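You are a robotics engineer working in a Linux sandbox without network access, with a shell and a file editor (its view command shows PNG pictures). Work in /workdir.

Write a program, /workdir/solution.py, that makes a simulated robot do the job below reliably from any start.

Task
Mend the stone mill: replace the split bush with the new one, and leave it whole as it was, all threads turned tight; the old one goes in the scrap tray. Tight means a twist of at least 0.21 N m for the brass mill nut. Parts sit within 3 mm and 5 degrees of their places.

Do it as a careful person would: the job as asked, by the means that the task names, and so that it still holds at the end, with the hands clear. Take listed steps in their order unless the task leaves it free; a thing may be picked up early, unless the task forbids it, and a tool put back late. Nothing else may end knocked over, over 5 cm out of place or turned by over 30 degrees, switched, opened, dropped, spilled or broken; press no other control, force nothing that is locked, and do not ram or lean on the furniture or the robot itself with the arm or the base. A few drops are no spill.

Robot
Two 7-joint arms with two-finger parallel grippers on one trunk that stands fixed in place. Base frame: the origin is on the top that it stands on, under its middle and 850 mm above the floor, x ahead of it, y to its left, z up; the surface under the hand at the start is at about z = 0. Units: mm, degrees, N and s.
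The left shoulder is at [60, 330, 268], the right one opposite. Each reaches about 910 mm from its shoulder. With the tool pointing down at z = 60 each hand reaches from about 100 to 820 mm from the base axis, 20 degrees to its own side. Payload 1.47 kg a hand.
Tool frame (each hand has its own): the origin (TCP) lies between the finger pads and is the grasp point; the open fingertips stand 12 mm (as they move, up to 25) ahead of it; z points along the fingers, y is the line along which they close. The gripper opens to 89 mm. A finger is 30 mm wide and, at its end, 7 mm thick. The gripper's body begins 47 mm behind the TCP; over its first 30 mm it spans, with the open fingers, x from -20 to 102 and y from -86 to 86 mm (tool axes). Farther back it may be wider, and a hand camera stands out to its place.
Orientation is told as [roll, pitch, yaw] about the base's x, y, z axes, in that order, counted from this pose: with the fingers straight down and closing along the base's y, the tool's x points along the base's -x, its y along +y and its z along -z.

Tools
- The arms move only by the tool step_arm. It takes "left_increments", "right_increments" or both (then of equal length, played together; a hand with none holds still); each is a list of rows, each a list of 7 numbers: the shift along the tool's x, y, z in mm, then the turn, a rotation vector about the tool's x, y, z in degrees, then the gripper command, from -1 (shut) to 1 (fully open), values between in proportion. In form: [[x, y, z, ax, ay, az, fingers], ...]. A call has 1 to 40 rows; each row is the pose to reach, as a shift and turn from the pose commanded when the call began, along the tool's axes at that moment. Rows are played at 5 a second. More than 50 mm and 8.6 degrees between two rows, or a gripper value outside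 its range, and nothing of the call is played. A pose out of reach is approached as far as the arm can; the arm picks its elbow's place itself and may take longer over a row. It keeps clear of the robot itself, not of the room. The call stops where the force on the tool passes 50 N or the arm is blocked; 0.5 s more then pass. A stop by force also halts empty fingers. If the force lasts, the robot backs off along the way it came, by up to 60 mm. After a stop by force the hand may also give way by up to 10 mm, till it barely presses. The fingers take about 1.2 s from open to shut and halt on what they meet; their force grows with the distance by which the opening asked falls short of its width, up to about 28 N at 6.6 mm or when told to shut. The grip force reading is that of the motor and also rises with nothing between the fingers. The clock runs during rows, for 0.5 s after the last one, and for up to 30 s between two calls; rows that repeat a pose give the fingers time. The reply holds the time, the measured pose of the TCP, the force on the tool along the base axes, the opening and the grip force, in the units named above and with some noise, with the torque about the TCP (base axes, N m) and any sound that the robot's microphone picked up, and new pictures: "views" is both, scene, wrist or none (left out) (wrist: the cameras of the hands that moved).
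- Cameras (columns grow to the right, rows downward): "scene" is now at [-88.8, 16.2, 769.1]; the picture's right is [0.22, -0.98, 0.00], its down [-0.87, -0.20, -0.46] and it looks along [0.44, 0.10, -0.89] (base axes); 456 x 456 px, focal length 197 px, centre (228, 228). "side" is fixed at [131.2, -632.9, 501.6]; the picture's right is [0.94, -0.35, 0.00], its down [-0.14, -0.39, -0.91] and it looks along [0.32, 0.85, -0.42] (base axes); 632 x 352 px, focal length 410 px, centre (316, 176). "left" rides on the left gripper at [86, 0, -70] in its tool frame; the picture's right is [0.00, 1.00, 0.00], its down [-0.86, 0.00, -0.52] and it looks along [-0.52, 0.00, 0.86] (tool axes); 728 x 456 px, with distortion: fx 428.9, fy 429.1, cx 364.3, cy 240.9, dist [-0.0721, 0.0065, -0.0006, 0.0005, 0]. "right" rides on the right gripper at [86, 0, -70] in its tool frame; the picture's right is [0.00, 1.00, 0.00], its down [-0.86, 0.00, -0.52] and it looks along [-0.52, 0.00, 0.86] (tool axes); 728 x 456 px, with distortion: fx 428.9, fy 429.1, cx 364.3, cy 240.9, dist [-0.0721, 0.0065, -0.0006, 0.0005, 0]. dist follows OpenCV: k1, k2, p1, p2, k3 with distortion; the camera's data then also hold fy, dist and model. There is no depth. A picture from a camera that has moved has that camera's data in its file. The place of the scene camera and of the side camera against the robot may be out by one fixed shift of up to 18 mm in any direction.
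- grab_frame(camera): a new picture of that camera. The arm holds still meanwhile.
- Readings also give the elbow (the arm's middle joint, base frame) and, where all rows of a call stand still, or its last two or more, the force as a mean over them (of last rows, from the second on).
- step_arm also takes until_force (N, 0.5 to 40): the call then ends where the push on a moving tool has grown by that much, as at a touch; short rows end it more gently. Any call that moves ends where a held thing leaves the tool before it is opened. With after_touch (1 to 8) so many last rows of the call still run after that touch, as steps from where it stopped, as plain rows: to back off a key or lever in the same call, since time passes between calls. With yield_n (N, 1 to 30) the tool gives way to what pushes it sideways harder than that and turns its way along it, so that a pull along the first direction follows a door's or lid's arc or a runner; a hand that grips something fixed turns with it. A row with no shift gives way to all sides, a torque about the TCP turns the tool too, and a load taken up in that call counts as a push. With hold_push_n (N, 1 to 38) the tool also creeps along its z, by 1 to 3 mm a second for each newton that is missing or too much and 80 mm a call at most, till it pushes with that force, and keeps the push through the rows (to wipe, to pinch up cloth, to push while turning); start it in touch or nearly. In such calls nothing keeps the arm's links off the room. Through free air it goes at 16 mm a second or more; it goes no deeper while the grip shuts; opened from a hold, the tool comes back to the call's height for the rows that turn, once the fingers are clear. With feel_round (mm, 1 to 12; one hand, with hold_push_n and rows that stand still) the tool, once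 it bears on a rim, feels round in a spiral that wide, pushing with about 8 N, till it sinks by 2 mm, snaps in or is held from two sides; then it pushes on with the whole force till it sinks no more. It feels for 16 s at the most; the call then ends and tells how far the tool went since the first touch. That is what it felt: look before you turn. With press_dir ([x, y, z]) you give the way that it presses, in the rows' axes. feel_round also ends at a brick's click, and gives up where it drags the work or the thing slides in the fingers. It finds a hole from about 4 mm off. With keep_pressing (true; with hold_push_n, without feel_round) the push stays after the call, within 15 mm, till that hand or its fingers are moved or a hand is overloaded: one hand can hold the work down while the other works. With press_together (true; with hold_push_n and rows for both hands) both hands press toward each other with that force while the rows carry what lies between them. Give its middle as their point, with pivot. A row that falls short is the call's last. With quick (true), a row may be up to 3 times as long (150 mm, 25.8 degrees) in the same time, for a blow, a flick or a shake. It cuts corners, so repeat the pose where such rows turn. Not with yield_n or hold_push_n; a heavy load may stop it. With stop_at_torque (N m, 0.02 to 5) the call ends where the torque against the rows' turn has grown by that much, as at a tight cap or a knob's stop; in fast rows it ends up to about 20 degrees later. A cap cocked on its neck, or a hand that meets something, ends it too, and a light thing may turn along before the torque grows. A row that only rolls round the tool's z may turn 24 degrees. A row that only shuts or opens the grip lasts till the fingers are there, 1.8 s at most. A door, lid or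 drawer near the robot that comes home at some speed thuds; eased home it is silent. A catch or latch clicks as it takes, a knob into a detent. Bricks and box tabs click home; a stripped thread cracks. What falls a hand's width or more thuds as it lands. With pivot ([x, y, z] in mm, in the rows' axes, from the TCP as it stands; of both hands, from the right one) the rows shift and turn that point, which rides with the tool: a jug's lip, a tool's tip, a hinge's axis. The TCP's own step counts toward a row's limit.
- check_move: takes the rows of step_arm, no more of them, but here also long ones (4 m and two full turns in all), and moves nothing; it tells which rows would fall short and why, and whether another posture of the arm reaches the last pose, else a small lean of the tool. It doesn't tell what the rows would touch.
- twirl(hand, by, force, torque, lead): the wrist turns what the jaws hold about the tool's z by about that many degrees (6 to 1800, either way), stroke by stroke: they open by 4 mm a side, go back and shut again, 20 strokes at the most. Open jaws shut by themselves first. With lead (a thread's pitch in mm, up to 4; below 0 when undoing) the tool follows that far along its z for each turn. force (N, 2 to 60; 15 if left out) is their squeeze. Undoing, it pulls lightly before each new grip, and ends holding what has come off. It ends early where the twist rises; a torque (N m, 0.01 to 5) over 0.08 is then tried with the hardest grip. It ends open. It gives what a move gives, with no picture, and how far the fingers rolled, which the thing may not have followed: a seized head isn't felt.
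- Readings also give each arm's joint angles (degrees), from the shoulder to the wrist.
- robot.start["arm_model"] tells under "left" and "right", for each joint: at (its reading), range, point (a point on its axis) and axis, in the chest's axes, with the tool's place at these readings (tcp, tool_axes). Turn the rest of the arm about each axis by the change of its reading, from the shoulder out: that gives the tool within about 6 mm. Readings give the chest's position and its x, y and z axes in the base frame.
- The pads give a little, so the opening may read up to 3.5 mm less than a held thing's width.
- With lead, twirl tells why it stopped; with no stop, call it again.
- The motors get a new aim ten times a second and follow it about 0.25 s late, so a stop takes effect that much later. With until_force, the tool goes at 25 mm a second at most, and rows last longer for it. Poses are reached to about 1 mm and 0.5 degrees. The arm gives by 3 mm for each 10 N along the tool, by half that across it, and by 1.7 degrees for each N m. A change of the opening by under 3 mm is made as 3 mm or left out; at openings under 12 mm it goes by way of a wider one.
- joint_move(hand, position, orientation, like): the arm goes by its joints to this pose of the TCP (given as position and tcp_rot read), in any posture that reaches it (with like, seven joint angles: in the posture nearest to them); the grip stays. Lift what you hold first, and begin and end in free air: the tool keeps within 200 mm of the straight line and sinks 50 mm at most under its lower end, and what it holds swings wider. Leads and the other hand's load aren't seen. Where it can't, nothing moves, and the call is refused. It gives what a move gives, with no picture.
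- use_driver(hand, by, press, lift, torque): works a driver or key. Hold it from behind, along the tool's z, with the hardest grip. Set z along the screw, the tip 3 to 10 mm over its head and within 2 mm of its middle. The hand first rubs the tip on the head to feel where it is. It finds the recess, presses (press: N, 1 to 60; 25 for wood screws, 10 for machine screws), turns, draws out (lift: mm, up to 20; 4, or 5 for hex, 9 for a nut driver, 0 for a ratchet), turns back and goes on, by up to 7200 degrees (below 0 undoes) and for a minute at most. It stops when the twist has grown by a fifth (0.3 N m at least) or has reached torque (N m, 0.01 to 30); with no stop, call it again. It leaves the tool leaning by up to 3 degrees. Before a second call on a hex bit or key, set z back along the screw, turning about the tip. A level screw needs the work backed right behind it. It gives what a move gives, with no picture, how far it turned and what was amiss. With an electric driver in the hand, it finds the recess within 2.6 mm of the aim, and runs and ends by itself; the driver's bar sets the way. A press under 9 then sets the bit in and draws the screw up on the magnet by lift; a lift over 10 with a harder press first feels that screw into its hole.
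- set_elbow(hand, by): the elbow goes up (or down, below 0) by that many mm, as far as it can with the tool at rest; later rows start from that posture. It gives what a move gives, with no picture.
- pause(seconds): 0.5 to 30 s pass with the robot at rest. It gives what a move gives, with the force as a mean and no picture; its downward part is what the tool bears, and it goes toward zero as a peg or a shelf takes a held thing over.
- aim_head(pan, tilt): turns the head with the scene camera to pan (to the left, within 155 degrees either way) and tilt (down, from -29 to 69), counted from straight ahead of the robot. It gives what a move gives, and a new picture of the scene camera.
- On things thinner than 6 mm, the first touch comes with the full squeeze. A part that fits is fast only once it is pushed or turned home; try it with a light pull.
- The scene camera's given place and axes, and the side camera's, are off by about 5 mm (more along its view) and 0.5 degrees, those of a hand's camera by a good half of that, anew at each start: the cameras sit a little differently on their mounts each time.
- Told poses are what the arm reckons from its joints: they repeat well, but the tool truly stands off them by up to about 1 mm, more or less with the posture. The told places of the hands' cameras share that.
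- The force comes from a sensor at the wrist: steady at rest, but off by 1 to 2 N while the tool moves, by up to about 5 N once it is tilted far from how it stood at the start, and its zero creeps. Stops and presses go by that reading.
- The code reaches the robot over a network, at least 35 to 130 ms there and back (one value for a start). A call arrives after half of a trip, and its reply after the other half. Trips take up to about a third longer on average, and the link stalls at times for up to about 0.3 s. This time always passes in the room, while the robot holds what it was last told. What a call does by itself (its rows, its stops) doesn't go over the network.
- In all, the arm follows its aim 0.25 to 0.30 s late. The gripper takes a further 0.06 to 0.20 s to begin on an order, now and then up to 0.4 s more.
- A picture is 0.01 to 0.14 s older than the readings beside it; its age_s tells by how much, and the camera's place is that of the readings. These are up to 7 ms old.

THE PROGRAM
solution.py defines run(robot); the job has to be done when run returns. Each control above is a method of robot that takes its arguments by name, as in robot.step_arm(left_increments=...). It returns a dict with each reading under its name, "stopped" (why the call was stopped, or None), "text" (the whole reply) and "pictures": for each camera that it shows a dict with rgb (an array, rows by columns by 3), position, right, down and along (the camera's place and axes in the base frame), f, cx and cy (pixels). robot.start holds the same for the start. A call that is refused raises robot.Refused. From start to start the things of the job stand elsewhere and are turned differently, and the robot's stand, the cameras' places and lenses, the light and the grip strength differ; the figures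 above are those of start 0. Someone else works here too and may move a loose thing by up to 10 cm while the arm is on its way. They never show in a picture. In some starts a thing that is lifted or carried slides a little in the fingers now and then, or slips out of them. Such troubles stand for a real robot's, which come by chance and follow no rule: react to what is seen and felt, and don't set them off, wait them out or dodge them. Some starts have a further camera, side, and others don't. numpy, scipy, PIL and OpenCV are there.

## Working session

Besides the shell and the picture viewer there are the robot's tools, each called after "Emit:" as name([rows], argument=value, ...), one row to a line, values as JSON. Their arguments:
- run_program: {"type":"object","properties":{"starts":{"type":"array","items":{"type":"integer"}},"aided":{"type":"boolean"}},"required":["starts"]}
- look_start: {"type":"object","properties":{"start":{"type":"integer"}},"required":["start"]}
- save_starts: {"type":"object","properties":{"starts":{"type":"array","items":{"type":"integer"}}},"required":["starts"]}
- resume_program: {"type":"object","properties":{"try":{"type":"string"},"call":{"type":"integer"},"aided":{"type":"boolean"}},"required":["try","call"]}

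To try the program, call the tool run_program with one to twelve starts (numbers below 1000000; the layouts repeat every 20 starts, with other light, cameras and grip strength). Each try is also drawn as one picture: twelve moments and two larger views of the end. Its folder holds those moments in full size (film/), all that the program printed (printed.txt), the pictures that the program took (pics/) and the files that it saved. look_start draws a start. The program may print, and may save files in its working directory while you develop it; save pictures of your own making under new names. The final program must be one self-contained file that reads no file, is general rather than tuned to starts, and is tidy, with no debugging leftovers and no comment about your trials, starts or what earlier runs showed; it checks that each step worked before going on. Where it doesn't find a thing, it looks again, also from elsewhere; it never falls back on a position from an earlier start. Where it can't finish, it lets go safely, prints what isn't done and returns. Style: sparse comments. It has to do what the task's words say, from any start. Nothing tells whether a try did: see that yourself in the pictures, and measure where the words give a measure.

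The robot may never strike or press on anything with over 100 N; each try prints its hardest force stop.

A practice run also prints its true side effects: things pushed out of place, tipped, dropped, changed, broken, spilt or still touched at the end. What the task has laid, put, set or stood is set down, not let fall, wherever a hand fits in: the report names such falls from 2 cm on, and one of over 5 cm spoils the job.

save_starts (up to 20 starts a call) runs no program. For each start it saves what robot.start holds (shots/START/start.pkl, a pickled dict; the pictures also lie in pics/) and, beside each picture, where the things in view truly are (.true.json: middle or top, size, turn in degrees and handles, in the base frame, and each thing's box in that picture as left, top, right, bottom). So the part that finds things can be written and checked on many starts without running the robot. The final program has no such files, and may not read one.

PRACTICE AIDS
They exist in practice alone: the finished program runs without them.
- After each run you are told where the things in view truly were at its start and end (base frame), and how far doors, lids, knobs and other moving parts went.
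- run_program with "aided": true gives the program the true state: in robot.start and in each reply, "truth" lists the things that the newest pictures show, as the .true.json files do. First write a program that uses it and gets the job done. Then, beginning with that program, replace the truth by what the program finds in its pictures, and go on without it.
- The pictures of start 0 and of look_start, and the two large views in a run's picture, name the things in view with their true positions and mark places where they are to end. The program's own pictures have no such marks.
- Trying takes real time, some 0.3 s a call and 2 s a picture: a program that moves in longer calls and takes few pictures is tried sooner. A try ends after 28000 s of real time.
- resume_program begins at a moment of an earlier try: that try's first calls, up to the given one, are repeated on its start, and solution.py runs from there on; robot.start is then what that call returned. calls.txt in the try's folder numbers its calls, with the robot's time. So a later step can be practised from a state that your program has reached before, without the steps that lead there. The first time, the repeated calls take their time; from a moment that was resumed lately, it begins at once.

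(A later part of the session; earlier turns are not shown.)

View /workdir/v1.png

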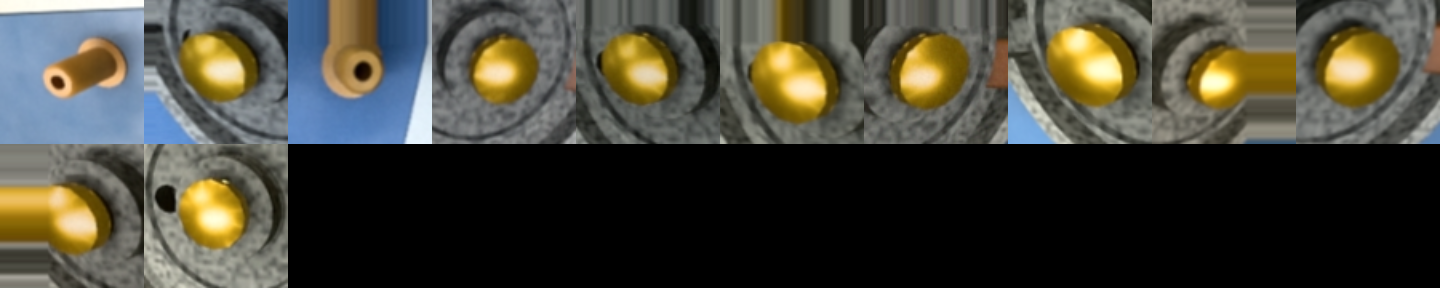

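```bash
cd /workdir && head -1 runs/004_start19/printed.txt; cat > dev/aided0.py <<'E'
import numpy as np, cv2, pickle, time
from scipy.spatial.transform import Rotation as Rot
DOWN = np.diag([-1.0, 1.0, -1.0]); Z=np.array([0,0,1.])
def rot(yaw=0, pitch=0, roll=0):
    return Rot.from_euler('xyz', [roll, pitch, yaw], degrees=True).as_matrix() @ DOWN
KEY=['brass mill nut','top millstone','new bush','split bush','scrap tray','stone mill bed']
SEEN={}
def truth(d):
    t = d['truth']
    if isinstance(t, dict): t = t['things']
    T={x['name']: x for x in t}
    for k in KEY:
        if k in T:
            v=(T[k]['centre'],T[k]['yaw'],T[k]['tilt'])
            if k not in SEEN or v!=(SEEN[k]['centre'],SEEN[k]['yaw'],SEEN[k]['tilt']): print('      TRUE',k,*v)
            SEEN[k]=T[k]
    return T
def at(k): return np.array(SEEN[k]['centre'])*[1,1,0]
N=[0]
class Arm:
    def __init__(s, robot, hand):
        s.r, s.h = robot, hand
        s.take(robot.start,True); s.g = 1.0
    def take(s, d, sync=False):
        s.d = d
        s.m = np.array(d[s.h+'_position'], float)
        e = d[s.h+'_tcp_rot']; s.M = rot(e[2], e[1], e[0])
        if sync or d['stopped']: s.p,s.R=s.m.copy(),s.M.copy()
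        s.q=d[s.h+'_joint angles']; s.F=np.array(d[s.h+'_contact_force']); s.T=np.array(d[s.h+'_torque']); s.gap=d[s.h+'_finger_gap']
        return d
    def rows(s, p, R=None, g=None, step=40, ang=8):
        R = s.R if R is None else R
        dp = s.R.T @ (np.array(p, float) - s.p)
        rv = Rot.from_matrix(s.R.T @ R).as_rotvec(degrees=True)
        n = int(max(1, np.ceil(np.linalg.norm(dp)/step), np.ceil(np.linalg.norm(rv)/ang)))
        g = s.g if g is None else g
        return [[*map(float, dp*k/n), *map(float, rv*k/n), g] for k in range(1, n+1)]
    def step(s, rows, t='', **k):
        s.g = rows[-1][6]
        d=s.r.step_arm(**{s.h+'_increments': rows}, **k)
        s.p=s.p+s.R@rows[-1][:3]; s.R=s.R@Rot.from_rotvec(rows[-1][3:6],degrees=True).as_matrix()
        s.take(d); s.say(t); return d
    def go(s, p, R=None, g=None, step=40, hold=0, **k):
        rows = s.rows(p, R, g, step)
        return s.step(rows + [rows[-1]]*hold, 'go', **k)
    def roll(s, by, dz=0, rate=22, **k):
        n=int(np.ceil(abs(by)/rate))
        return s.step([[0,0,dz*i/n,0,0,by*i/n,s.g] for i in range(1,n+1)],'roll %d'%by,**k)
    def grip(s, g): s.step([[0]*6+[g]],'grip')
    def say(s, t=''):
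        d, h = s.d, s.h
        ex=' | '.join(l for l in d['text'].split('\n') if not l.startswith(('left','right','chest','head','time')))
        print(h[0], t, d[h+'_position'], 'err',np.round(s.m-s.p,1), d[h+'_tcp_rot'], 'F', s.F, 'T', s.T, 'gap', s.gap, d[h+'_grip_force'], 'q', np.round(s.q).astype(int), 't', d['time'], ex[:110])
        truth(d)
    def joint(s,p,yaw,like):
        s.take(s.r.joint_move(hand=s.h,position=list(map(float,p)),orientation=[0,0,yaw],like=like),True); s.say('joint')
    def pic(s, name, cam=None):
        d = s.r.grab_frame(camera=cam or s.h); truth(d); N[0]+=1
        pickle.dump((d, s.m, s.M, dict(SEEN), s.gap), open('%02d_%s.pkl'%(N[0],name), 'wb'))
    def ok(s,p,R):
        t=s.r.check_move(**{s.h+'_increments': s.rows(p, R)})['text']; print('   check',t[:150]); return 'every row' in t

def run(robot):
    t0=time.time()
    truth(robot.start)
    L, R = Arm(robot, 'left'), Arm(robot, 'right')
    LP,RP=[330,600,430],[330,-600,430]
    for A,P,y in ((L,LP,150),(R,RP,-150)):
        A.go([*A.p[:2],430]); A.joint(P,y,[-45,-13,0,97,0,96,-70])
    R.pic('scene','scene')
    m=at('brass mill nut'); yaw=SEEN['top millstone']['yaw']
    u=Rot.from_euler('z',yaw+90,degrees=True).apply([1,0,0]); v=np.cross(Z,u)
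    for A,P,sg in ((L,LP,1),(R,RP,-1)):
        A.go(m+300*Z,rot(130*sg),g=0.6); A.pic('cal')
        A.go(m+200*Z,rot(40*sg)); A.pic('cal')
        A.go(m+165*Z,rot(130*sg)); A.pic('cal')
        A.go(m+200*Z,rot(220*sg)); A.pic('cal')
        A.go(m+220*Z+[0,60,0],rot(150*sg)); A.pic('cal')
        if A is L: A.go(m+400*Z); A.go(P,rot(150))
    R.go(m+180*Z,rot(-130),g=0)
    R.roll(R.q[6]*-1+135)
    R.go(m+141.5*Z,step=10)
    turned=0
    for k in range(12):
        R.grip(-1)
        if k==0:
            R.pic('nutgrip')
            for i in range(5): R.roll(-1.5)
            R.roll(-262.5,dz=-0.94)
        else: R.roll(-270,dz=-0.94)
        p=R.p.copy(); R.go(p+2.5*Z,hold=1)
        if R.F[2]>-2.5: break
        R.go(p); R.grip(0); R.roll(270)
    R.go(m+165*Z,step=5); R.pic('nutheld')
    n=m+78*u-125*v
    R.go(R.p,rot(-100)); R.go(n+165*Z,rot(-220),step=20); R.go(n+48*Z,step=20); R.pic('nutheld')
    R.go(n+30*Z,step=2,until_force=3); R.grip(0.1); R.go(n+80*Z); R.pic('nutdown')
    R.go(n+180*Z); R.go(m+180*Z,rot(yaw),g=0.6); R.pic('stone')
    R.go(m+120*Z,step=15); R.grip(-1); R.pic('stoneheld')
    R.go(m+140*Z,step=5); R.go(m+195*Z,step=10); R.pic('stoneheld')
    s=m+55*u+165*v
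    R.go(s+195*Z,step=20); R.go(s+78*Z,step=20); R.pic('stoneheld'); R.go(s+60*Z,step=2,until_force=8); R.grip(0.6)
    R.go(s+128*Z); R.pic('stonedown'); R.go(s+180*Z)
    R.go(m+180*Z,rot(-130),g=0); R.pic('old'); R.go(m+108*Z,step=15); R.grip(-1); R.pic('oldheld')
    R.go(m+186*Z,step=8); R.pic('oldheld'); t=at('scrap tray')
    R.go(t+186*Z,step=25); R.pic('tray'); t=at('scrap tray'); R.go(t+70*Z,step=25); R.go(t+50*Z,step=2,until_force=3); R.grip(0.1)
    R.go(t+150*Z); R.pic('olddown'); R.go(t+300*Z); R.go(RP,rot(-150)); R.pic('scene','scene')
    b=at('new bush'); out=b-[60,330,0]; out/=np.linalg.norm(out); f=np.degrees(np.arctan2(out[1],out[0]))
    L.go(b+out*140+250*Z,rot(180+f),g=0); L.pic('new'); b=at('new bush')
    for lean in (0,10,15,20,25):
        G=rot(180+f,-lean)
        if L.ok(b+56*Z,G): break
    L.go(b+56*Z-G[:,2]*60,G); L.pic('new'); b=at('new bush')
    L.go(b+56*Z,step=15); L.grip(-1); L.pic('newheld')
    L.go(b+120*Z+out*15,step=15); L.go(b+190*Z+out*50,step=15); L.go(m+190*Z,step=25); L.pic('newheld')
    L.go(m+180*Z,hold=2); L.go(m+160*Z,step=1.5,until_force=3); L.pic('newheld')
    if L.d['stopped']:
        L.step([[0]*6+[-1]]*5,'feel',hold_push_n=8,feel_round=4,press_dir=list(map(float,L.R.T@-Z))); print(L.d['text'])
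    L.go(L.p*[1,1,0]+100*Z,step=4,until_force=6); L.grip(0); L.go(L.p+80*Z,step=15); L.pic('newon')
    L.go(m+400*Z); L.go(LP,rot(150))
    s=at('top millstone')-v*18.5
    R.go(m+300*Z,rot(yaw),g=0.6); R.go(s+180*Z); R.go(s+128*Z); R.pic('stonedown'); s=at('top millstone')-v*18.5
    R.go(s+68*Z,step=15); R.grip(-1); R.go(s+195*Z,step=15); R.go(m+195*Z,step=20); R.pic('stoneheld')
    R.go(m+112*Z,step=4,until_force=5); R.pic('stoneheld'); R.grip(0.6); R.go(m+180*Z); R.pic('stone')
    n=at('brass mill nut')
    R.go(n+180*Z,rot(-220),g=0.1); R.go(n+80*Z); R.pic('nutdown'); n=at('brass mill nut')
    R.go(n+34*Z,step=10); R.grip(-1); R.pic('nutheld'); R.go(n+170*Z,step=15); R.go(m+170*Z,rot(-130),step=20); R.roll(-135-R.q[6]); R.go(m+160*Z,hold=1); R.pic('nutheld')
    R.go(m+140*Z,step=1,until_force=3); R.pic('nutheld')
    for k in range(12):
        R.go(R.p-1*Z)
        R.roll(270,dz=0.94,rate=15,stop_at_torque=0.08)
        if R.d['stopped']: break
        p=R.p+Z; R.go(p+2*Z,hold=1); R.go(p)
        R.grip(0); R.roll(-270); R.grip(-1)
    for i in range(25):
        R.roll(1.5)
        if abs(R.T[2])>0.3: break
    R.grip(0.1); R.go(m+200*Z); R.pic('end'); print('real',time.time()-t0)
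E
cp dev/aided0.py solution.py
```

```text
left  -> [199.5, 700.1, 429.6] [0.0, -0.1, 120.4] F [-0.2, 0.0, -0.3] T [0.0, -0.02, 0.0] gap 88.7 0.1 q [19.4, -37.9, -55.5, 94.9, -31.9, 106.2, -99.0] None t 262.1
```

Emit:
run_program(starts=[19,0], aided=true)

```text
start 19: the program ran to its end; ended at 378 s after 240 calls; force stops 1, the hardest at 71 N; side effects: none; picture: runs/005_start19/film.png
truly, at the start (base frame, mm): stone mill bed middle [240.0, 27.0, 68.0], turned -91.0 degrees; new bush middle [167.0, 316.0, 36.0], turned -91.0 degrees; top millstone middle [241.0, 63.0, 93.0], turned -91.0 degrees; brass mill nut middle [241.0, 44.0, 126.0], turned -91.0 degrees; mill scrap top [235.0, -199.0, 12.0], turned -91.0 degrees; market dial scale pan middle [631.0, 351.0, 203.0], slid to 0.0 (shut 0.0, open 16.0); stone mill leaflet middle [585.0, 25.0, 133.0], turned -88.0 degrees; market dial scale middle [628.0, 351.0, 85.0], turned -85.0 degrees; label printer print button middle [510.0, 495.0, 78.0], slid to -0.0 (shut 0.0, open 2.0); scrap tray middle [235.0, -199.0, 21.0], turned -91.0 degrees; mill board middle [241.0, 44.0, 4.0], turned -91.0 degrees; label printer roll cover middle [583.0, 520.0, 104.0], turned to -0.0 degrees (shut 0.0, open 100.0); impulse bag sealer press arm middle [550.0, -364.0, 132.0], turned to -24.0 degrees (shut -24.0, open 0.0); cookie can lid middle [265.0, 485.0, 2.0], turned 90.0 degrees; label printer middle [533.0, 520.0, 51.0], turned -90.0 degrees
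truly, at the end (base frame, mm): stone mill bed middle [240.0, 31.0, 68.0], turned -91.0 degrees; new bush middle [240.0, 48.0, 88.0], turned -83.0 degrees; top millstone middle [241.0, 68.0, 93.0], turned -98.0 degrees; brass mill nut middle [276.0, -12.0, 48.0], turned 12.0 degrees; split bush middle [237.0, -198.0, 40.0], turned -91.0 degrees; mill scrap top [236.0, -198.0, 12.0], turned -91.0 degrees; mill board middle [241.0, 45.0, 4.0], turned -91.0 degrees; scrap tray middle [236.0, -198.0, 21.0], turned -91.0 degrees; cookie can lid middle [270.0, 700.0, 102.0], turned 90.0 degrees; can seamer chuck middle [470.0, 820.0, 190.0], turned to -0.0 degrees (shut 0.0, open 360.0); stone mill leaflet middle [585.0, 25.0, 133.0], turned -88.0 degrees; can seamer lifting lever middle [478.0, 720.0, 124.0], turned to 0.0 degrees (shut 0.0, open 50.0); can seamer middle [505.0, 820.0, 150.0], turned -90.0 degrees; empty cookie can middle [270.0, 590.0, 50.0], turned 90.0 degrees; cashew cookie middle [270.0, 700.0, 43.0], turned 90.0 degrees; full cookie can middle [270.0, 700.0, 50.0], turned 90.0 degrees
truly, parts that move: market dial scale pan slides from 0 (shut) to 16 (open) mm: 0 at the start, 0 to 0 on the way, 0 at the end; label printer print button slides from 0 (shut) to 2 (open) mm: -0 at the start, -0 to -0 on the way, -0 at the end; label printer roll cover turns from 0 (shut) to 100 (open) degrees: -0 at the start, -0 to -0 on the way, -0 at the end; impulse bag sealer press arm turns from -24 (shut) to 0 (open) degrees: -24 at the start, -24 to -24 on the way, -24 at the end; can seamer chuck turns from 0 (shut) to 360 (open) degrees: -0 at the start, -0 to -0 on the way, -0 at the end; can seamer lifting lever turns from 0 (shut) to 50 (open) degrees: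 0 at the start, 0 to 0 on the way, 0 at the end; impulse bag sealer film dial turns from 0 (shut) to 90 (open) degrees: 0 at the start, 0 to 0 on the way, 0 at the end
-0.2  0.5  0. ] [0.5, -0.1, -11.6] F [-0.3  0.1  0.2] T [ 0.   -0.02  0.01] gap 7.5 27.5 q [  37   -4   27  135    3   48 -106] t 368.1 stops so far: 1, the hardest at 71 N
r roll 1 [239.2, 48.1, 149.5] err [-0.3  0.4  0. ] [0.7, -0.1, -13.0] F [-0.1  3.4  0.1] T [-0.02 -0.03  0.02] gap 7.5 28.3 q [  37   -5   27  136    3   48 -105] t 368.9 stops so far: 1, the hardest at 71 N
r roll 1 [239.1, 48.1, 149.5] err [-0.4  0.4  0. ] [0.9, -0.1, -14.4] F [-0.2  3.8  0.2] T [-0.02 -0.05  0.05] gap 7.2 28.1 q [  37   -5   27  136    3   48 -103] t 369.7 stops so far: 1, the hardest at 71 N
r roll 1 [239.2, 48.1, 149.5] err [-0.3  0.4  0. ] [0.9, 0.0, -15.7] F [-1.5  3.2  0.6] T [0.02 0.02 0.05] gap 7.2 27.9 q [  37   -5   27  136    3   48 -102] t 370.6 stops so far: 1, the hardest at 71 N
      TRUE brass mill nut [276.0, -12.0, 48.0] 12.0 0
r roll 1 [239.1, 48.1, 149.5] err [-0.4  0.4  0. ] [1.0, -0.1, -17.3] F [ 0.   4.  -0.1] T [-0.02 -0.03  0.09] gap 7.2 28.0 q [  37   -5   27  136    3   48 -100] t 371.4 stops so far: 1, the hardest at 71 N
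r roll 1 [239.2, 48.1, 149.5] err [-0.3  0.4  0. ] [1.0, 0.0, -19.0] F [0.3 3.9 0.2] T [0.01 0.01 0.13] gap 7.2 27.9 q [ 37  -5  28 136   3  48 -99] t 372.2 stops so far: 1, the hardest at 71 N
r roll 1 [239.2, 48.2, 149.5] err [-0.3  0.5  0. ] [0.8, 0.2, -20.4] F [ 0.2  3.8 -0.1] T [0.07 0.01 0.11] gap 7.5 27.5 q [ 37  -5  28 136   3  48 -98] t 373.3 stops so far: 1, the hardest at 71 N
r roll 1 [239.2, 48.2, 149.5] err [-0.3  0.5  0. ] [1.0, 0.2, -21.7] F [0.2 3.9 0. ] T [0.02 0.   0.12] gap 7.5 27.7 q [ 37  -5  28 136   3  48 -96] t 374.1 stops so far: 1, the hardest at 71 N
      TRUE new bush [240.0, 48.0, 88.0] -83.0 0
r roll 1 [239.1, 48.3, 149.5] err [-0.4  0.6  0. ] [0.8, 0.1, -23.3] F [-1.5  3.7  0. ] T [-0.06  0.05  0.1 ] gap 7.5 27.4 q [ 37  -5  28 136   3  48 -94] t 374.9 stops so far: 1, the hardest at 71 N
r roll 1 [239.2, 48.2, 149.5] err [-0.3  0.5  0. ] [1.0, 0.2, -24.6] F [0.4 3.9 0.1] T [ 0.01 -0.01  0.09] gap 7.5 27.6 q [ 37  -5  28 136   3  48 -93] t 375.7 stops so far: 1, the hardest at 71 N
r grip [239.7, 47.5, 149.3] err [ 0.2 -0.2 -0.2] [0.6, 0.0, -25.0] F [-0.4  0.3 -0.1] T [-0.04 -0.06  0.  ] gap 48.7 0.0 q [ 36  -5  28 136   3  48 -93] t 377.4 stops so far: 1, the hardest at 71 N
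r go [240.7, 43.5, 200.2] err [-0.3 -0.5  0.2] [0.7, 0.0, -25.0] F [0.1 0.1 0. ] T [-0.02  0.01  0.  ] gap 48.7 0.0 q [ 37 -10  27 132   5  57 -95] t 378.4 stops so far: 1, the hardest at 71 N
real 1027.9087405204773

start 0: the program ran to its end; ended at 321 s after 217 calls; force stops 0; side effects: none; picture: runs/005_start0/film.png
truly, at the start (base frame, mm): stone mill bed middle [335.0, 96.0, 68.0], turned -90.0 degrees; new bush middle [255.0, 383.0, 36.0], turned -90.0 degrees; top millstone middle [335.0, 132.0, 93.0], turned -90.0 degrees; brass mill nut middle [335.0, 113.0, 126.0], turned -90.0 degrees; mill scrap top [334.0, -130.0, 12.0], turned -90.0 degrees; stone mill leaflet middle [583.0, 8.0, 133.0], turned -90.0 degrees; cookie can lid middle [270.0, 700.0, 102.0], turned 90.0 degrees; can seamer chuck middle [470.0, 820.0, 190.0], turned to -0.0 degrees (shut 0.0, open 360.0); cashew cookie middle [270.0, 700.0, 43.0], turned 90.0 degrees; scrap tray middle [334.0, -130.0, 21.0], turned -90.0 degrees; can seamer lifting lever middle [478.0, 720.0, 124.0], turned to 0.0 degrees (shut 0.0, open 50.0); full cookie can middle [270.0, 700.0, 50.0], turned 90.0 degrees; empty cookie can middle [270.0, 590.0, 50.0], turned 90.0 degrees; mill board middle [335.0, 113.0, 4.0], turned -90.0 degrees; can seamer middle [505.0, 820.0, 150.0], turned -90.0 degrees; impulse bag sealer press arm middle [550.0, -364.0, 132.0], turned to -24.0 degrees (shut -24.0, open 0.0)
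truly, at the end (base frame, mm): stone mill bed middle [334.0, 96.0, 68.0], turned -90.0 degrees; new bush middle [333.0, 113.0, 88.0], turned -101.0 degrees; top millstone middle [332.0, 131.0, 93.0], turned -88.0 degrees; brass mill nut middle [336.0, 112.0, 133.0], turned -168.0 degrees; split bush middle [332.0, -131.0, 40.0], turned -92.0 degrees; mill scrap top [334.0, -130.0, 12.0], turned -90.0 degrees; mill board middle [334.0, 113.0, 4.0], turned -90.0 degrees; stone mill leaflet middle [583.0, 8.0, 133.0], turned -90.0 degrees; scrap tray middle [334.0, -130.0, 21.0], turned -90.0 degrees; cookie can lid middle [270.0, 700.0, 102.0], turned 90.0 degrees; can seamer chuck middle [470.0, 820.0, 190.0], turned to -0.0 degrees (shut 0.0, open 360.0); can seamer lifting lever middle [478.0, 720.0, 124.0], turned to 0.0 degrees (shut 0.0, open 50.0); market dial scale pan middle [637.0, 343.0, 203.0], slid to 0.0 (shut 0.0, open 16.0); can seamer middle [505.0, 820.0, 150.0], turned -90.0 degrees; market dial scale middle [634.0, 343.0, 85.0], turned -91.0 degrees; empty cookie can middle [270.0, 590.0, 50.0], turned 90.0 degrees
truly, parts that move: can seamer chuck turns from 0 (shut) to 360 (open) degrees: -0 at the start, -0 to -0 on the way, -0 at the end; can seamer lifting lever turns from 0 (shut) to 50 (open) degrees: 0 at the start, 0 to 0 on the way, 0 at the end; impulse bag sealer press arm turns from -24 (shut) to 0 (open) degrees: -24 at the start, -24 to -24 on the way, -24 at the end; label printer print button slides from 0 (shut) to 2 (open) mm: -0 at the start, -0 to -0 on the way, -0 at the end; label printer roll cover turns from 0 (shut) to 100 (open) degrees: -0 at the start, -0 to -0 on the way, -0 at the end; impulse bag sealer film dial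 turns from 0 (shut) to 90 (open) degrees: 0 at the start, 0 to 0 on the way, 0 at the end; market dial scale pan slides from 0 (shut) to 16 (open) mm: 0 at the start, 0 to 0 on the way, 0 at the end
1, 153.6] err [-0.5 -1.   0.3] [0.7, 0.2, -79.0] F [ 0.1 -3.3  0.6] T [-0.05  0.    0.02] gap 31.2 27.7 q [-62 -31 112 111  33  60 -66] t 312.3 
      TRUE brass mill nut [337.0, 111.0, 133.0] -156.0 24
r roll 1 [336.3, 111.9, 153.6] err [-0.5 -1.2  0.3] [0.8, 0.3, -80.3] F [ 0.5 -2.6  0.5] T [-0.07  0.02  0.03] gap 31.2 28.1 q [-62 -31 112 111  33  60 -65] t 313.2 
      TRUE brass mill nut [337.0, 111.0, 133.0] -157.0 24
r roll 1 [336.2, 111.9, 153.6] err [-0.6 -1.2  0.3] [0.7, 0.2, -82.0] F [-0.2 -3.4  0.9] T [-0.09  0.    0.02] gap 31.2 27.7 q [-62 -32 111 111  34  61 -63] t 313.9 
      TRUE brass mill nut [337.0, 111.0, 133.0] -159.0 24
r roll 1 [336.6, 111.8, 153.5] err [-0.2 -1.3  0.2] [0.6, 0.4, -83.1] F [-0.4 -3.6  1.3] T [-0.07 -0.01  0.02] gap 31.2 27.7 q [-62 -32 111 111  34  60 -62] t 314.9 
      TRUE brass mill nut [337.0, 111.0, 133.0] -160.0 24
r roll 1 [336.6, 111.8, 153.5] err [-0.2 -1.3  0.2] [0.5, 0.5, -84.8] F [-2.4 -4.4  1.9] T [-0.11  0.06  0.04] gap 31.2 27.5 q [-62 -32 111 111  34  61 -61] t 315.6 
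      TRUE brass mill nut [337.0, 111.0, 133.0] -162.0 24
      TRUE scrap tray [334.0, -130.0, 21.0] -90.0 0
r roll 1 [336.4, 111.9, 153.6] err [-0.4 -1.2  0.3] [0.8, 0.3, -86.3] F [-2.5 -4.6  1.6] T [-0.08  0.06  0.04] gap 31.2 27.9 q [-61 -32 110 111  34  61 -59] t 316.4 
      TRUE brass mill nut [337.0, 111.0, 133.0] -163.0 24
r roll 1 [336.5, 111.9, 153.6] err [-0.3 -1.2  0.3] [0.6, 0.5, -87.7] F [-2.2 -4.2  1.6] T [-0.15  0.05  0.03] gap 31.2 27.8 q [-62 -32 110 111  35  61 -58] t 317.2 
      TRUE brass mill nut [337.0, 111.0, 133.0] -165.0 24
r roll 1 [336.5, 111.9, 153.6] err [-0.3 -1.2  0.3] [0.7, 0.5, -89.4] F [-2.  -4.7  1.3] T [-0.1   0.11  0.04] gap 31.2 27.5 q [-61 -33 110 111  35  61 -57] t 318.0 
      TRUE brass mill nut [336.0, 111.0, 133.0] -166.0 23
r roll 1 [336.4, 112.0, 153.6] err [-0.4 -1.1  0.3] [0.7, 0.5, -90.9] F [-2.1 -4.8  1.8] T [-0.12  0.07  0.04] gap 31.2 27.7 q [-61 -33 110 111  35  61 -55] t 318.9 
      TRUE brass mill nut [336.0, 111.0, 133.0] -168.0 23
      TRUE stone mill bed [334.0, 96.0, 68.0] -90.0 0
r grip [336.4, 112.1, 153.5] err [-0.4 -1.   0.2] [0.7, 0.5, -90.9] F [ 0.2 -0.1 -0.1] T [0.02 0.02 0.01] gap 49.2 0.1 q [-61 -33 110 111  35  61 -55] t 320.4 
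      TRUE brass mill nut [336.0, 112.0, 133.0] -168.0 22
r go [334.6, 112.7, 200.3] err [-0.4 -0.3  0.3] [0.9, 0.7, -90.8] F [ 0.  -0.2 -0.1] T [0.03 0.   0.01] gap 49.2 0.0 q [-57 -30 105 108  31  66 -53] t 321.4 
real 840.1848759651184
```

```bash
cd /workdir; cat > dev/short.py <<'E'
import sys,re
L=open(sys.argv[1]).read().split('\n')
a,b=int(sys.argv[2]),int(sys.argv[3])
for i,l in enumerate(L[a:b],a):
    if 'TRUE' in l and len(sys.argv)>4 and not re.search(sys.argv[4],l): continue
    l=re.sub(r'q \[[^]]*\]','',l); l=re.sub(r'stops so far.*','',l); l=re.sub(r'\s+',' ',l).replace('[ ','[').replace(' ]',']').replace(', ',' ').replace('.0 ',' ').replace('.0]',']')
    l=re.sub(r'stopped in row (\d+) \(\w+ hand\): (.{0,30}).*',r'STOP\1 \2',l)
    print(i,l[:170])
E
wc -l runs/005_*/printed.txt; python3 dev/short.py runs/005_start19/printed.txt 18 62 'nut|bed'
```

```text
  314 runs/005_start0/printed.txt
  294 runs/005_start19/printed.txt
  608 total
18 r go [241.4 45.4 201] err [0.4 1.4 1.] [0 0.1 -40] F [0.1 -0.2 -0.4] T [0.01 0.02 0.] gap 70.8 0.1 t 37.2 
19 r go [241.5 45.5 166.3] err [0.5 1.5 1.3] [0 0 -129.9] F [-0.1 0.2 -0.3] T [-0.02 -0.01 0.01] gap 70.8 0 t 40.3 
20 r go [242 44.9 201.9] err [1. 0.9 1.9] [-0.1 -0.2 139.7] F [-0.1 0.2 0.1] T [-0.04 -0.01 0.] gap 70.8 0.1 t 43.5 
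21 r go [241.7 105.5 221.7] err [0.7 1.5 1.7] [0 -0.1 -149.9] F [0. 0.2 -0.4] T [-0.03 -0.01 0.] gap 70.8 0 t 46 
22 r go [241.4 45.4 181.4] err [0.4 1.4 1.4] [-0.2 0 -129.8] F [-0.3 0.1 0.2] T [-0.01 -0.05 0.] gap 44.7 0.1 t 47.3 
23 r roll 155 [241.8 45.3 181.6] err [0.8 1.3 1.6] [0.3 -0.2 74.9] F [0. 0. -0.1] T [0. -0.02 0.] gap 44.7 0 t 49.5 
24 r go [241.3 44.9 142.7] err [0.3 0.9 1.2] [0.4 -0.1 75.1] F [-0.4 0.2 0.] T [-0.04 -0.07 0.] gap 44.7 0.1 t 51.1 
25 r grip [241 45.1 142.8] err [0. 1.1 1.3] [0.4 -0.1 75.1] F [-1.7 0.1 0.6] T [-0.02 0.04 -0.02] gap 29.3 27.5 t 52.5 
26 r roll -1 [241 45.1 142.9] err [0. 1.1 1.4] [0.4 -0.1 76.1] F [-3.6 0.1 1.1] T [-0.02 0. -0.27] gap 29.3 28.1 t 53.4 
27  TRUE brass mill nut [241 44 126] -90 0
28 r roll -1 [241.1 45.1 142.9] err [0.1 1.1 1.4] [0.4 -0.1 77.2] F [-3.9 -0.3 1.1] T [-0.06 -0.01 -0.26] gap 29.3 28.1 t 54.2 
29  TRUE brass mill nut [241 44 126] -89 0
30 r roll -1 [241.1 45.1 142.9] err [0.1 1.1 1.4] [0.5 -0.1 78.9] F [-3.2 0.3 0.4] T [-0.01 0.02 -0.25] gap 29.3 27.9 t 55.1 
31  TRUE brass mill nut [241 44 126] -88 0
32 r roll -1 [241 45.1 142.8] err [0. 1.1 1.3] [0.4 -0.1 80.8] F [-0.4 0.5 0.] T [-0.04 0.21 -0.19] gap 29.3 28.1 t 55.9 
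33  TRUE brass mill nut [241 44 126] -86 0
34 r roll -1 [241 45.2 142.8] err [0. 1.2 1.3] [0.4 -0.1 82.1] F [-2.8 -0.4 0.7] T [-0.05 0.05 -0.14] gap 29.3 27.6 t 56.7 
35  TRUE brass mill nut [241 44 126] -84 0
36 r roll -262 [241.9 44.3 143.9] err [0.9 0.3 1.5] [-0.1 0 -15.1] F [-0.4 -3.5 0.8] T [0.03 0.06 -0.02] gap 28.7 28 t 59.8 
37  TRUE brass mill nut [241 44 127] 179 0
38  TRUE stone mill bed [241 27 68] -91 0
39 r go [241.9 44.3 143.9] err [0.9 0.3 -1.] [-0.1 0 -15.1] F [0.7 -2.2 -5.1] T [-0.01 -0.01 0.02] gap 28.7 27.7 t 60.8 
40 r go [241.9 44.4 143.8] err [0.9 0.4 1.4] [-0.1 0 -15.1] F [-0.9 -5.4 0.5] T [0.01 0.02 -0.01] gap 28.7 28.1 t 61.6 
41 r grip [241.9 44.3 143.8] err [0.9 0.3 1.4] [-0.1 0 -15.1] F [0.1 0. -0.1] T [-0.01 0.01 0.] gap 44.1 0.3 t 63.7 
42 r roll 270 [241.2 45.9 143.6] err [0.2 1.9 1.2] [0 -0.2 74.8] F [-0.3 0.2 -0.1] T [-0.03 -0.04 0.] gap 44.1 0 t 66.9 
43 r grip [241.1 45.7 143.7] err [0.1 1.7 1.3] [0.1 -0.1 74.9] F [-1.8 0.2 0.1] T [-0.04 0.02 0.01] gap 28.7 27.4 t 68.2 
44 r roll -270 [242.3 44.2 145] err [1.3 0.2 1.6] [0 -0.1 -15.1] F [0.7 -2.3 2.2] T [-0.04 0.04 -0.01] gap 28.7 27.9 t 71.4 
45  TRUE brass mill nut [241 44 128] 90 0
47 r go [242.3 44.2 145] err [1.3 0.2 -0.9] [0 -0.1 -14.8] F [2.2 -0.6 -3.3] T [-0.01 -0.08 0.01] gap 28.7 27.8 t 72.4 
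48 r go [242.3 44.3 145] err [1.3 0.3 1.6] [0 -0.1 -14.8] F [0.6 -3.5 2.1] T [-0.01 -0.06 -0.01] gap 28.7 28.3 t 73.2 
49  TRUE brass mill nut [241 45 128] 90 0
50  TRUE stone mill bed [241 28 68] -91 0
51 r grip [241.6 45 144.3] err [0.6 1. 0.9] [-0.1 0.3 -15.1] F [-0.1 0.3 0.] T [-0.05 -0.03 0.01] gap 44.1 0.1 t 74.4 
52 r roll 270 [241.5 45.5 144.6] err [0.5 1.5 1.2] [0.3 -0.1 74.6] F [-0.2 0.3 -0.4] T [-0.05 -0.02 0.] gap 44.1 0 t 77.7 
53 r grip [241.2 45.1 144.6] err [0.2 1.1 1.2] [0.4 0 74.8] F [-2.1 0.3 0.3] T [0. -0.04 0.01] gap 28.7 27.8 t 79.1 
54 r roll -270 [241.6 44.6 145.8] err [0.6 0.6 1.5] [-0.1 0.1 -14.8] F [-2. -3.7 2.9] T [-0.01 -0.06 -0.02] gap 28.7 27.6 t 82.3 
55  TRUE brass mill nut [241 45 128] 1 0
56 r go [241.6 44.6 145.8] err [0.6 0.6 -1.] [-0.1 0.1 -14.9] F [0.2 -2.1 -4.3] T [-0.02 -0.07 0.04] gap 28.7 27.9 t 83.3 
57  TRUE brass mill nut [241 45 129] 1 0
58 r go [241.6 44.6 145.8] err [0.6 0.6 1.5] [-0.1 0.1 -14.9] F [-1.5 -5.1 1.1] T [-0.02 -0.05 0.03] gap 28.7 27.6 t 84.2 
59  TRUE brass mill nut [241 45 128] 1 0
60 r grip [241.6 44.7 145.9] err [0.6 0.7 1.6] [-0.1 0.1 -14.9] F [-0.2 0.3 -0.3] T [-0.05 -0.04 0.] gap 44.1 0 t 86.2 
61 r roll 270 [241.4 45.6 145.6] err [0.4 1.6 1.3] [0.2 -0.2 74.9] F [0. 0.2 0.1] T [-0.03 -0.01 0.] gap 44.1 0.1 t 89.4 
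```

```bash
cd /workdir && python3 dev/short.py runs/005_start19/printed.txt 84 262 'nut|bed|bush|millstone' | grep -v -E 'roll -?270|r grip.*gap 44' | sed -e 's/err \[[^]]*\]//' -e 's/ T \[[^]]*\]//' | cut -c1-135 | sed -n '1,150p' | awk 'NR<22 || NR>52'
```

```text
84 r go [241.9 44.9 148.4]  [-0.1 0.1 -14.9] F [-0.5 -4.5 0.2] gap 28.7 27.8 t 119.6 
87 r grip [241.3 45.5 148.1]  [0.2 0 75] F [-0.6 0.4 0.4] gap 28.7 28.2 t 125.8 
89  TRUE brass mill nut [241 45 132] 2 0
90  TRUE top millstone [242 64 93] -91 0
91 r go [241.8 44.8 149.3]  [0 -0.1 -15] F [0.5 1.6 -5.8] gap 28.7 27.8 t 130.1 
92 r go [241.8 44.8 149.3]  [0 -0.1 -15.1] F [-0.7 -0.7 -0.3] gap 28.7 27.8 t 130.9 
95 r grip [241.3 45.8 149.6]  [0.1 0 75.1] F [0.2 0.3 0.1] gap 28.7 28 t 136.8 
97  TRUE brass mill nut [241 45 133] -88 0
98 r go [241.9 44.9 150.7]  [0 -0.1 -14.8] F [3.4 1.9 -5.1] gap 28.7 28 t 141 
99 r go [241.9 44.9 150.7]  [-0.1 -0.1 -14.9] F [2.8 0. -0.3] gap 28.7 27.2 t 141.8 
102 r grip [241.2 45.1 150.1]  [0.2 -0.2 74.9] F [-0.8 0.6 0.2] gap 28.7 28.4 t 147.8 
104  TRUE brass mill nut [241 45 134] -178 0
105 r go [241.2 44.9 153.4]  [0.2 0 -15] F [0.2 0.4 -0.9] gap 28.7 28.4 t 152 
106  TRUE brass mill nut [241 45 136] -178 0
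107 r go [242 45.4 166.2]  [0.3 0 -15] F [0. 0.3 -1.] gap 28.7 27.9 t 153.2 
108  TRUE brass mill nut [242 45 149] -178 0
109 r go [241.3 45.2 166]  [-0.1 0.2 -100.2] F [-0.3 0.3 -0.6] gap 28.7 28 t 156.1 
110  TRUE brass mill nut [241 45 149] 96 1
111 r go [288 -33.7 165.5]  [-0.4 0 -175] F [0.2 0.3 0.1] gap 0 14.4 t 158.6 heard: thud | STOP11 the held thing left the tool; 
112  TRUE brass mill nut [274 -18 48] 14 0
113 r go [316.8 -82.4 48.1]  [-0.3 -0.1 -174.9] F [-0.1 0.5 0.] gap 0 22.6 t 160.6 
145  TRUE split bush [237 -198 51] -91 0
146 r go [236.3 -198 59.6]  [0.2 -0.3 -130] F [-0.1 0.4 0.5] gap 22 27.8 t 203 STOP7 the force on the tool changed 
147  TRUE split bush [237 -198 40] -91 0
148 r grip [236.3 -198 59.6]  [0.2 -0.3 -130] F [0. 0.5 -0.1] gap 48.7 0 t 204.4 
149 r go [235.6 -198.8 150.1]  [0.2 -0.1 -130] F [-0.1 0.4 0.1] gap 48.7 0.1 t 205.9 
150 r go [235.2 -198.9 299.9]  [0.2 0 -130] F [0.1 0.4 -0.4] gap 48.7 0.1 t 207.4 
151 r go [329.5 -601.4 428.4]  [-0.2 0.2 -150.1] F [0.1 0.4 -0.2] gap 48.7 0.1 t 210.2 
152 l go [305.3 297.8 251.2]  [0.2 -0.3 172.5] F [0. 0.3 0.1] gap 44.7 0.1 t 213.5 
153  check left hand would fall short: row 5 6 (row 5: joint 2 4 at its end (1 is at the shoulder); short by 14 mm and 0 degrees; no cl
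154  check left hand would fall short: row 6 (row 6: joint 2 4 at its end (1 is at the shoulder); short by 10 mm and 0 degrees; no clea
155  check every row is in reach
156 l go [181.1 313.2 115.8]  [0 -15.1 172.5] F [0.1 -0.4 -0.4] gap 44.7 0 t 215.4 
157 l go [165.5 314.7 58.3]  [0.3 -15.1 172.5] F [0.3 -0.1 -0.2] gap 44.7 0.1 t 217.6 
158 l grip [165.7 315.2 58.2]  [0.2 -15.1 172.5] F [0. -0.1 -0.3] gap 22 27.7 t 219 
159  TRUE new bush [167 315 36] -91 0
160 l go [180.3 313.3 121.5]  [0.2 -15.1 172.5] F [-0.2 -0.1 -0.8] gap 21.5 27.9 t 220.7 
161  TRUE new bush [181 313 100] -86 0
162 l go [215.8 309.2 191.1]  [0.2 -15.1 172.5] F [-0.2 0. -0.8] gap 21.5 28.6 t 223.3 
163  TRUE new bush [216 309 169] -86 0
164 l go [239.8 43 191.5]  [0.2 -15.2 172.6] F [0.1 -0.2 -0.5] gap 21.5 28.2 t 226.2 
165  TRUE new bush [240 43 169] -86 0
166 l go [239.2 43.7 181.3]  [0.2 -15.2 172.5] F [0. -0.1 -0.6] gap 21.5 27.5 t 227.4 
167  TRUE new bush [240 43 159] -86 0
168 l go [239.7 43.5 177.9]  [0.2 -15.2 172.5] F [-0.1 0.2 0.3] gap 21.5 27.6 t 229 STOP5 the force on the tool changed 
169  TRUE new bush [240 43 156] -86 0
170 l feel [242.5 45.2 109.7]  [0.4 -15.3 172.5] F [-0.7 0.3 0.7] gap 20.9 27.8 t 238.3 the left tool went since the first touch: [2.6 
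171  TRUE new bush [241 45 88] -76 0
172 time: 238.3
173 left_position: [242.5 45.2 109.7]
174 left_tcp_rot: [0.4 -15.3 172.5]
175 left_contact_force: [-0.7 0.3 0.7]
176 left_mean force: [-0.29 -0.07 3.06]
177 left_torque: [0.02 -0.05 0.01]
178 left_finger_gap: 20.9
179 left_grip_force: 27.8
180 left_joint angles: [122.7 -19.3 -71.2 144 -8.5 53.3 52.5]
181 left_elbow: [145.3 371.2 550.1]
182 right_position: [329.7 -601.1 428.5]
183 right_tcp_rot: [-0.1 0.2 -150.1]
184 right_contact_force: [0 0.4 0.1]
185 right_mean force: [0.2 0.44 0.03]
186 right_torque: [-0.07 0 0]
187 right_finger_gap: 48.7
188 right_grip_force: 0.0
189 right_joint angles: [5.6 -21.2 -38.3 99.3 -12.9 97.4 -62.4]
190 right_elbow: [-4.1 -369 555.9]
191 left joints allow a turn about the tool's z of: [270 -130]
192 the left tool went since the first touch: [2.6 1.9 -68.2]
193 chest position: [0.1 0 268]
194 chest axes: [[1 0 0] [0 1 0] [0 0 1]]
195 head pan tilt: [0.6 66.3]
196 STOP5 it sank and bears again or is 
197 l go [242.7 45 109.7]  [0.4 -15.3 172.5] F [-0.1 0. 0.] gap 20.9 27.9 t 239.3 STOP2 the force on the tool changed 
198 l grip [242.7 45 109.7]  [0.4 -15.3 172.5] F [-0.2 0. -0.5] gap 44.7 0.1 t 240.8 
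199 l go [242.7 45 190.2]  [0.5 -15.2 172.5] F [-0.1 -0.2 -0.6] gap 44.7 0.1 t 242.6 
200 l go [240.7 44.5 400.3]  [0.5 -15.2 172.5] F [0. -0.3 -0.5] gap 44.7 0.1 t 244.5 
201 l go [330.8 599.6 430.7]  [0 0.1 150.2] F [-0.4 0.2 0.] gap 44.7 0 t 248.9 
202 r go [241.4 43.6 299.7]  [0 0.1 -91.2] F [-0.1 0.3 -0.2] gap 70.8 0.1 t 253.1 
203 r go [300.9 208.5 180.3]  [-0.1 0.2 -91.3] F [0.3 0.4 -0.1] gap 71.3 0.1 t 254.9 
204 r go [300.9 208 128.4]  [0 0.3 -91.3] F [0.3 0.5 0.4] gap 70.8 0 t 256 
205 r go [300.9 208.3 68.2]  [0 0.2 -91.3] F [-0.2 0.2 0.2] gap 70.8 0 t 257.5 
206 r grip [300.9 208.3 68.4]  [0 0.3 -90.9] F [-1.5 0.5 0.] gap 48.1 27.7 t 259.7 
207  TRUE top millstone [301 227 41] -91 0
208 r go [300.4 207.3 194.9]  [-0.1 0.1 -91] F [0.1 0.5 -6.9] gap 48.1 27.3 t 262.1 
209  TRUE top millstone [301 226 168] -91 0
210 r go [242.1 43.3 195.1]  [0 0.2 -91] F [0.1 0.6 -6.8] gap 48.1 28.1 t 264.5 
211  TRUE top millstone [242 62 168] -91 0
212 r go [241.9 43.7 120.7]  [-0.1 0.2 -90.9] F [0.4 0.3 -5.9] gap 48.1 27.4 t 269.4 STOP21 the force on the tool changed 
213  TRUE top millstone [242 63 93] -91 1
214  TRUE new bush [242 45 88] -76 0
215  TRUE top millstone [242 63 93] -91 0
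216 r grip [241.9 43.6 120.7]  [0 0.2 -90.9] F [0. 0.3 0.1] gap 70.8 0 t 270.7 
217  TRUE new bush [241 44 88] -76 0
218 r go [240.9 44.1 180.3]  [0 0.3 -90.9] F [-0.2 0.5 0.4] gap 70.8 0 t 271.7 
219 r go [273.8 -18.4 180.6]  [-0.3 0.2 139.8] F [0. 0.2 0.1] gap 48.7 0.1 t 275.8 
220 r go [274.3 -17.7 80.2]  [-0.2 0.2 140] F [0.2 0.7 -0.1] gap 48.7 0.1 t 277.1 
221 r go [277.7 -15.9 78.3]  [2 1 139.6] F [0.8 0.3 0.6] gap 48.7 1 t 278.5 
222  TRUE new bush [241 45 88] -76 0
223 r grip [277.9 -13.2 82]  [0.4 0.7 139.6] F [-0.7 -0.9 12.2] gap 0 23 t 280.3 
224  TRUE brass mill nut [277 -14 48] 12 0
225 r go [274.9 -16 107.2]  [0.6 0.8 139.7] F [0.3 0. 0.6] gap 0 19.7 t 281.3 
226 r go [240.3 43.8 170.5]  [0 0 -129.9] F [-0.4 0.3 -0.2] gap 0 20.3 t 284.4 
227  TRUE brass mill nut [276 -11 48] 12 0
228  TRUE top millstone [241 68 93] -98 0
229  TRUE new bush [240 49 88] -83 0
230  TRUE stone mill bed [240 31 68] -91 0
231 r roll -143 [240.7 43.6 169.9]  [0 0 13.7] F [0.1 0.2 0.4] gap 0 19.9 t 286.4 
232 r go [240.6 43.8 159.6]  [0 0 13.6] F [0.3 0.4 -0.1] gap 0 20 t 287.4 
233 r go [241.1 44.4 152.4]  [0 0 13.5] F [0.1 0.4 0.5] gap 0 19.9 t 290.1 
234 r go [241.1 44.4 152.4]  [0 0 13.5] F [-0.4 -0.3 2.6] gap 0 19.9 t 291.1 
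236 r go [240.7 44.3 153.2]  [-0.1 0.1 103.6] F [0. 0.3 -0.3] gap 0 20.1 t 297.1 
237 r go [240.7 44.3 152.2]  [-0.1 0 103.7] F [-0.8 1.4 2.2] gap 0 20 t 297.9 
240 r grip [240.9 44.3 152.5]  [0.1 -0.1 13.9] F [-0.4 0.9 1.9] gap 0 21.8 t 304.1 
241 r go [240.9 44.3 152.5]  [0.1 -0.1 13.9] F [-1.3 -1.2 5.2] gap 0 21.4 t 304.9 
243 r go [241.1 43.5 152.5]  [0.2 -0.1 103.6] F [0. 0.7 0.9] gap 0 22.2 t 313.1 
244 r go [241.1 43.5 152.5]  [0.2 -0.1 103.7] F [-1.2 -1.6 5.1] gap 0 22.1 t 313.9 
247 r grip [241 44.8 152.4]  [0.3 0 13.9] F [-1.3 1.7 3.2] gap 0 22.3 t 321.2 
248 r go [241 44.8 152.4]  [0.4 -0.1 13.9] F [-1.7 0. 5.9] gap 0 22.1 t 322 
```

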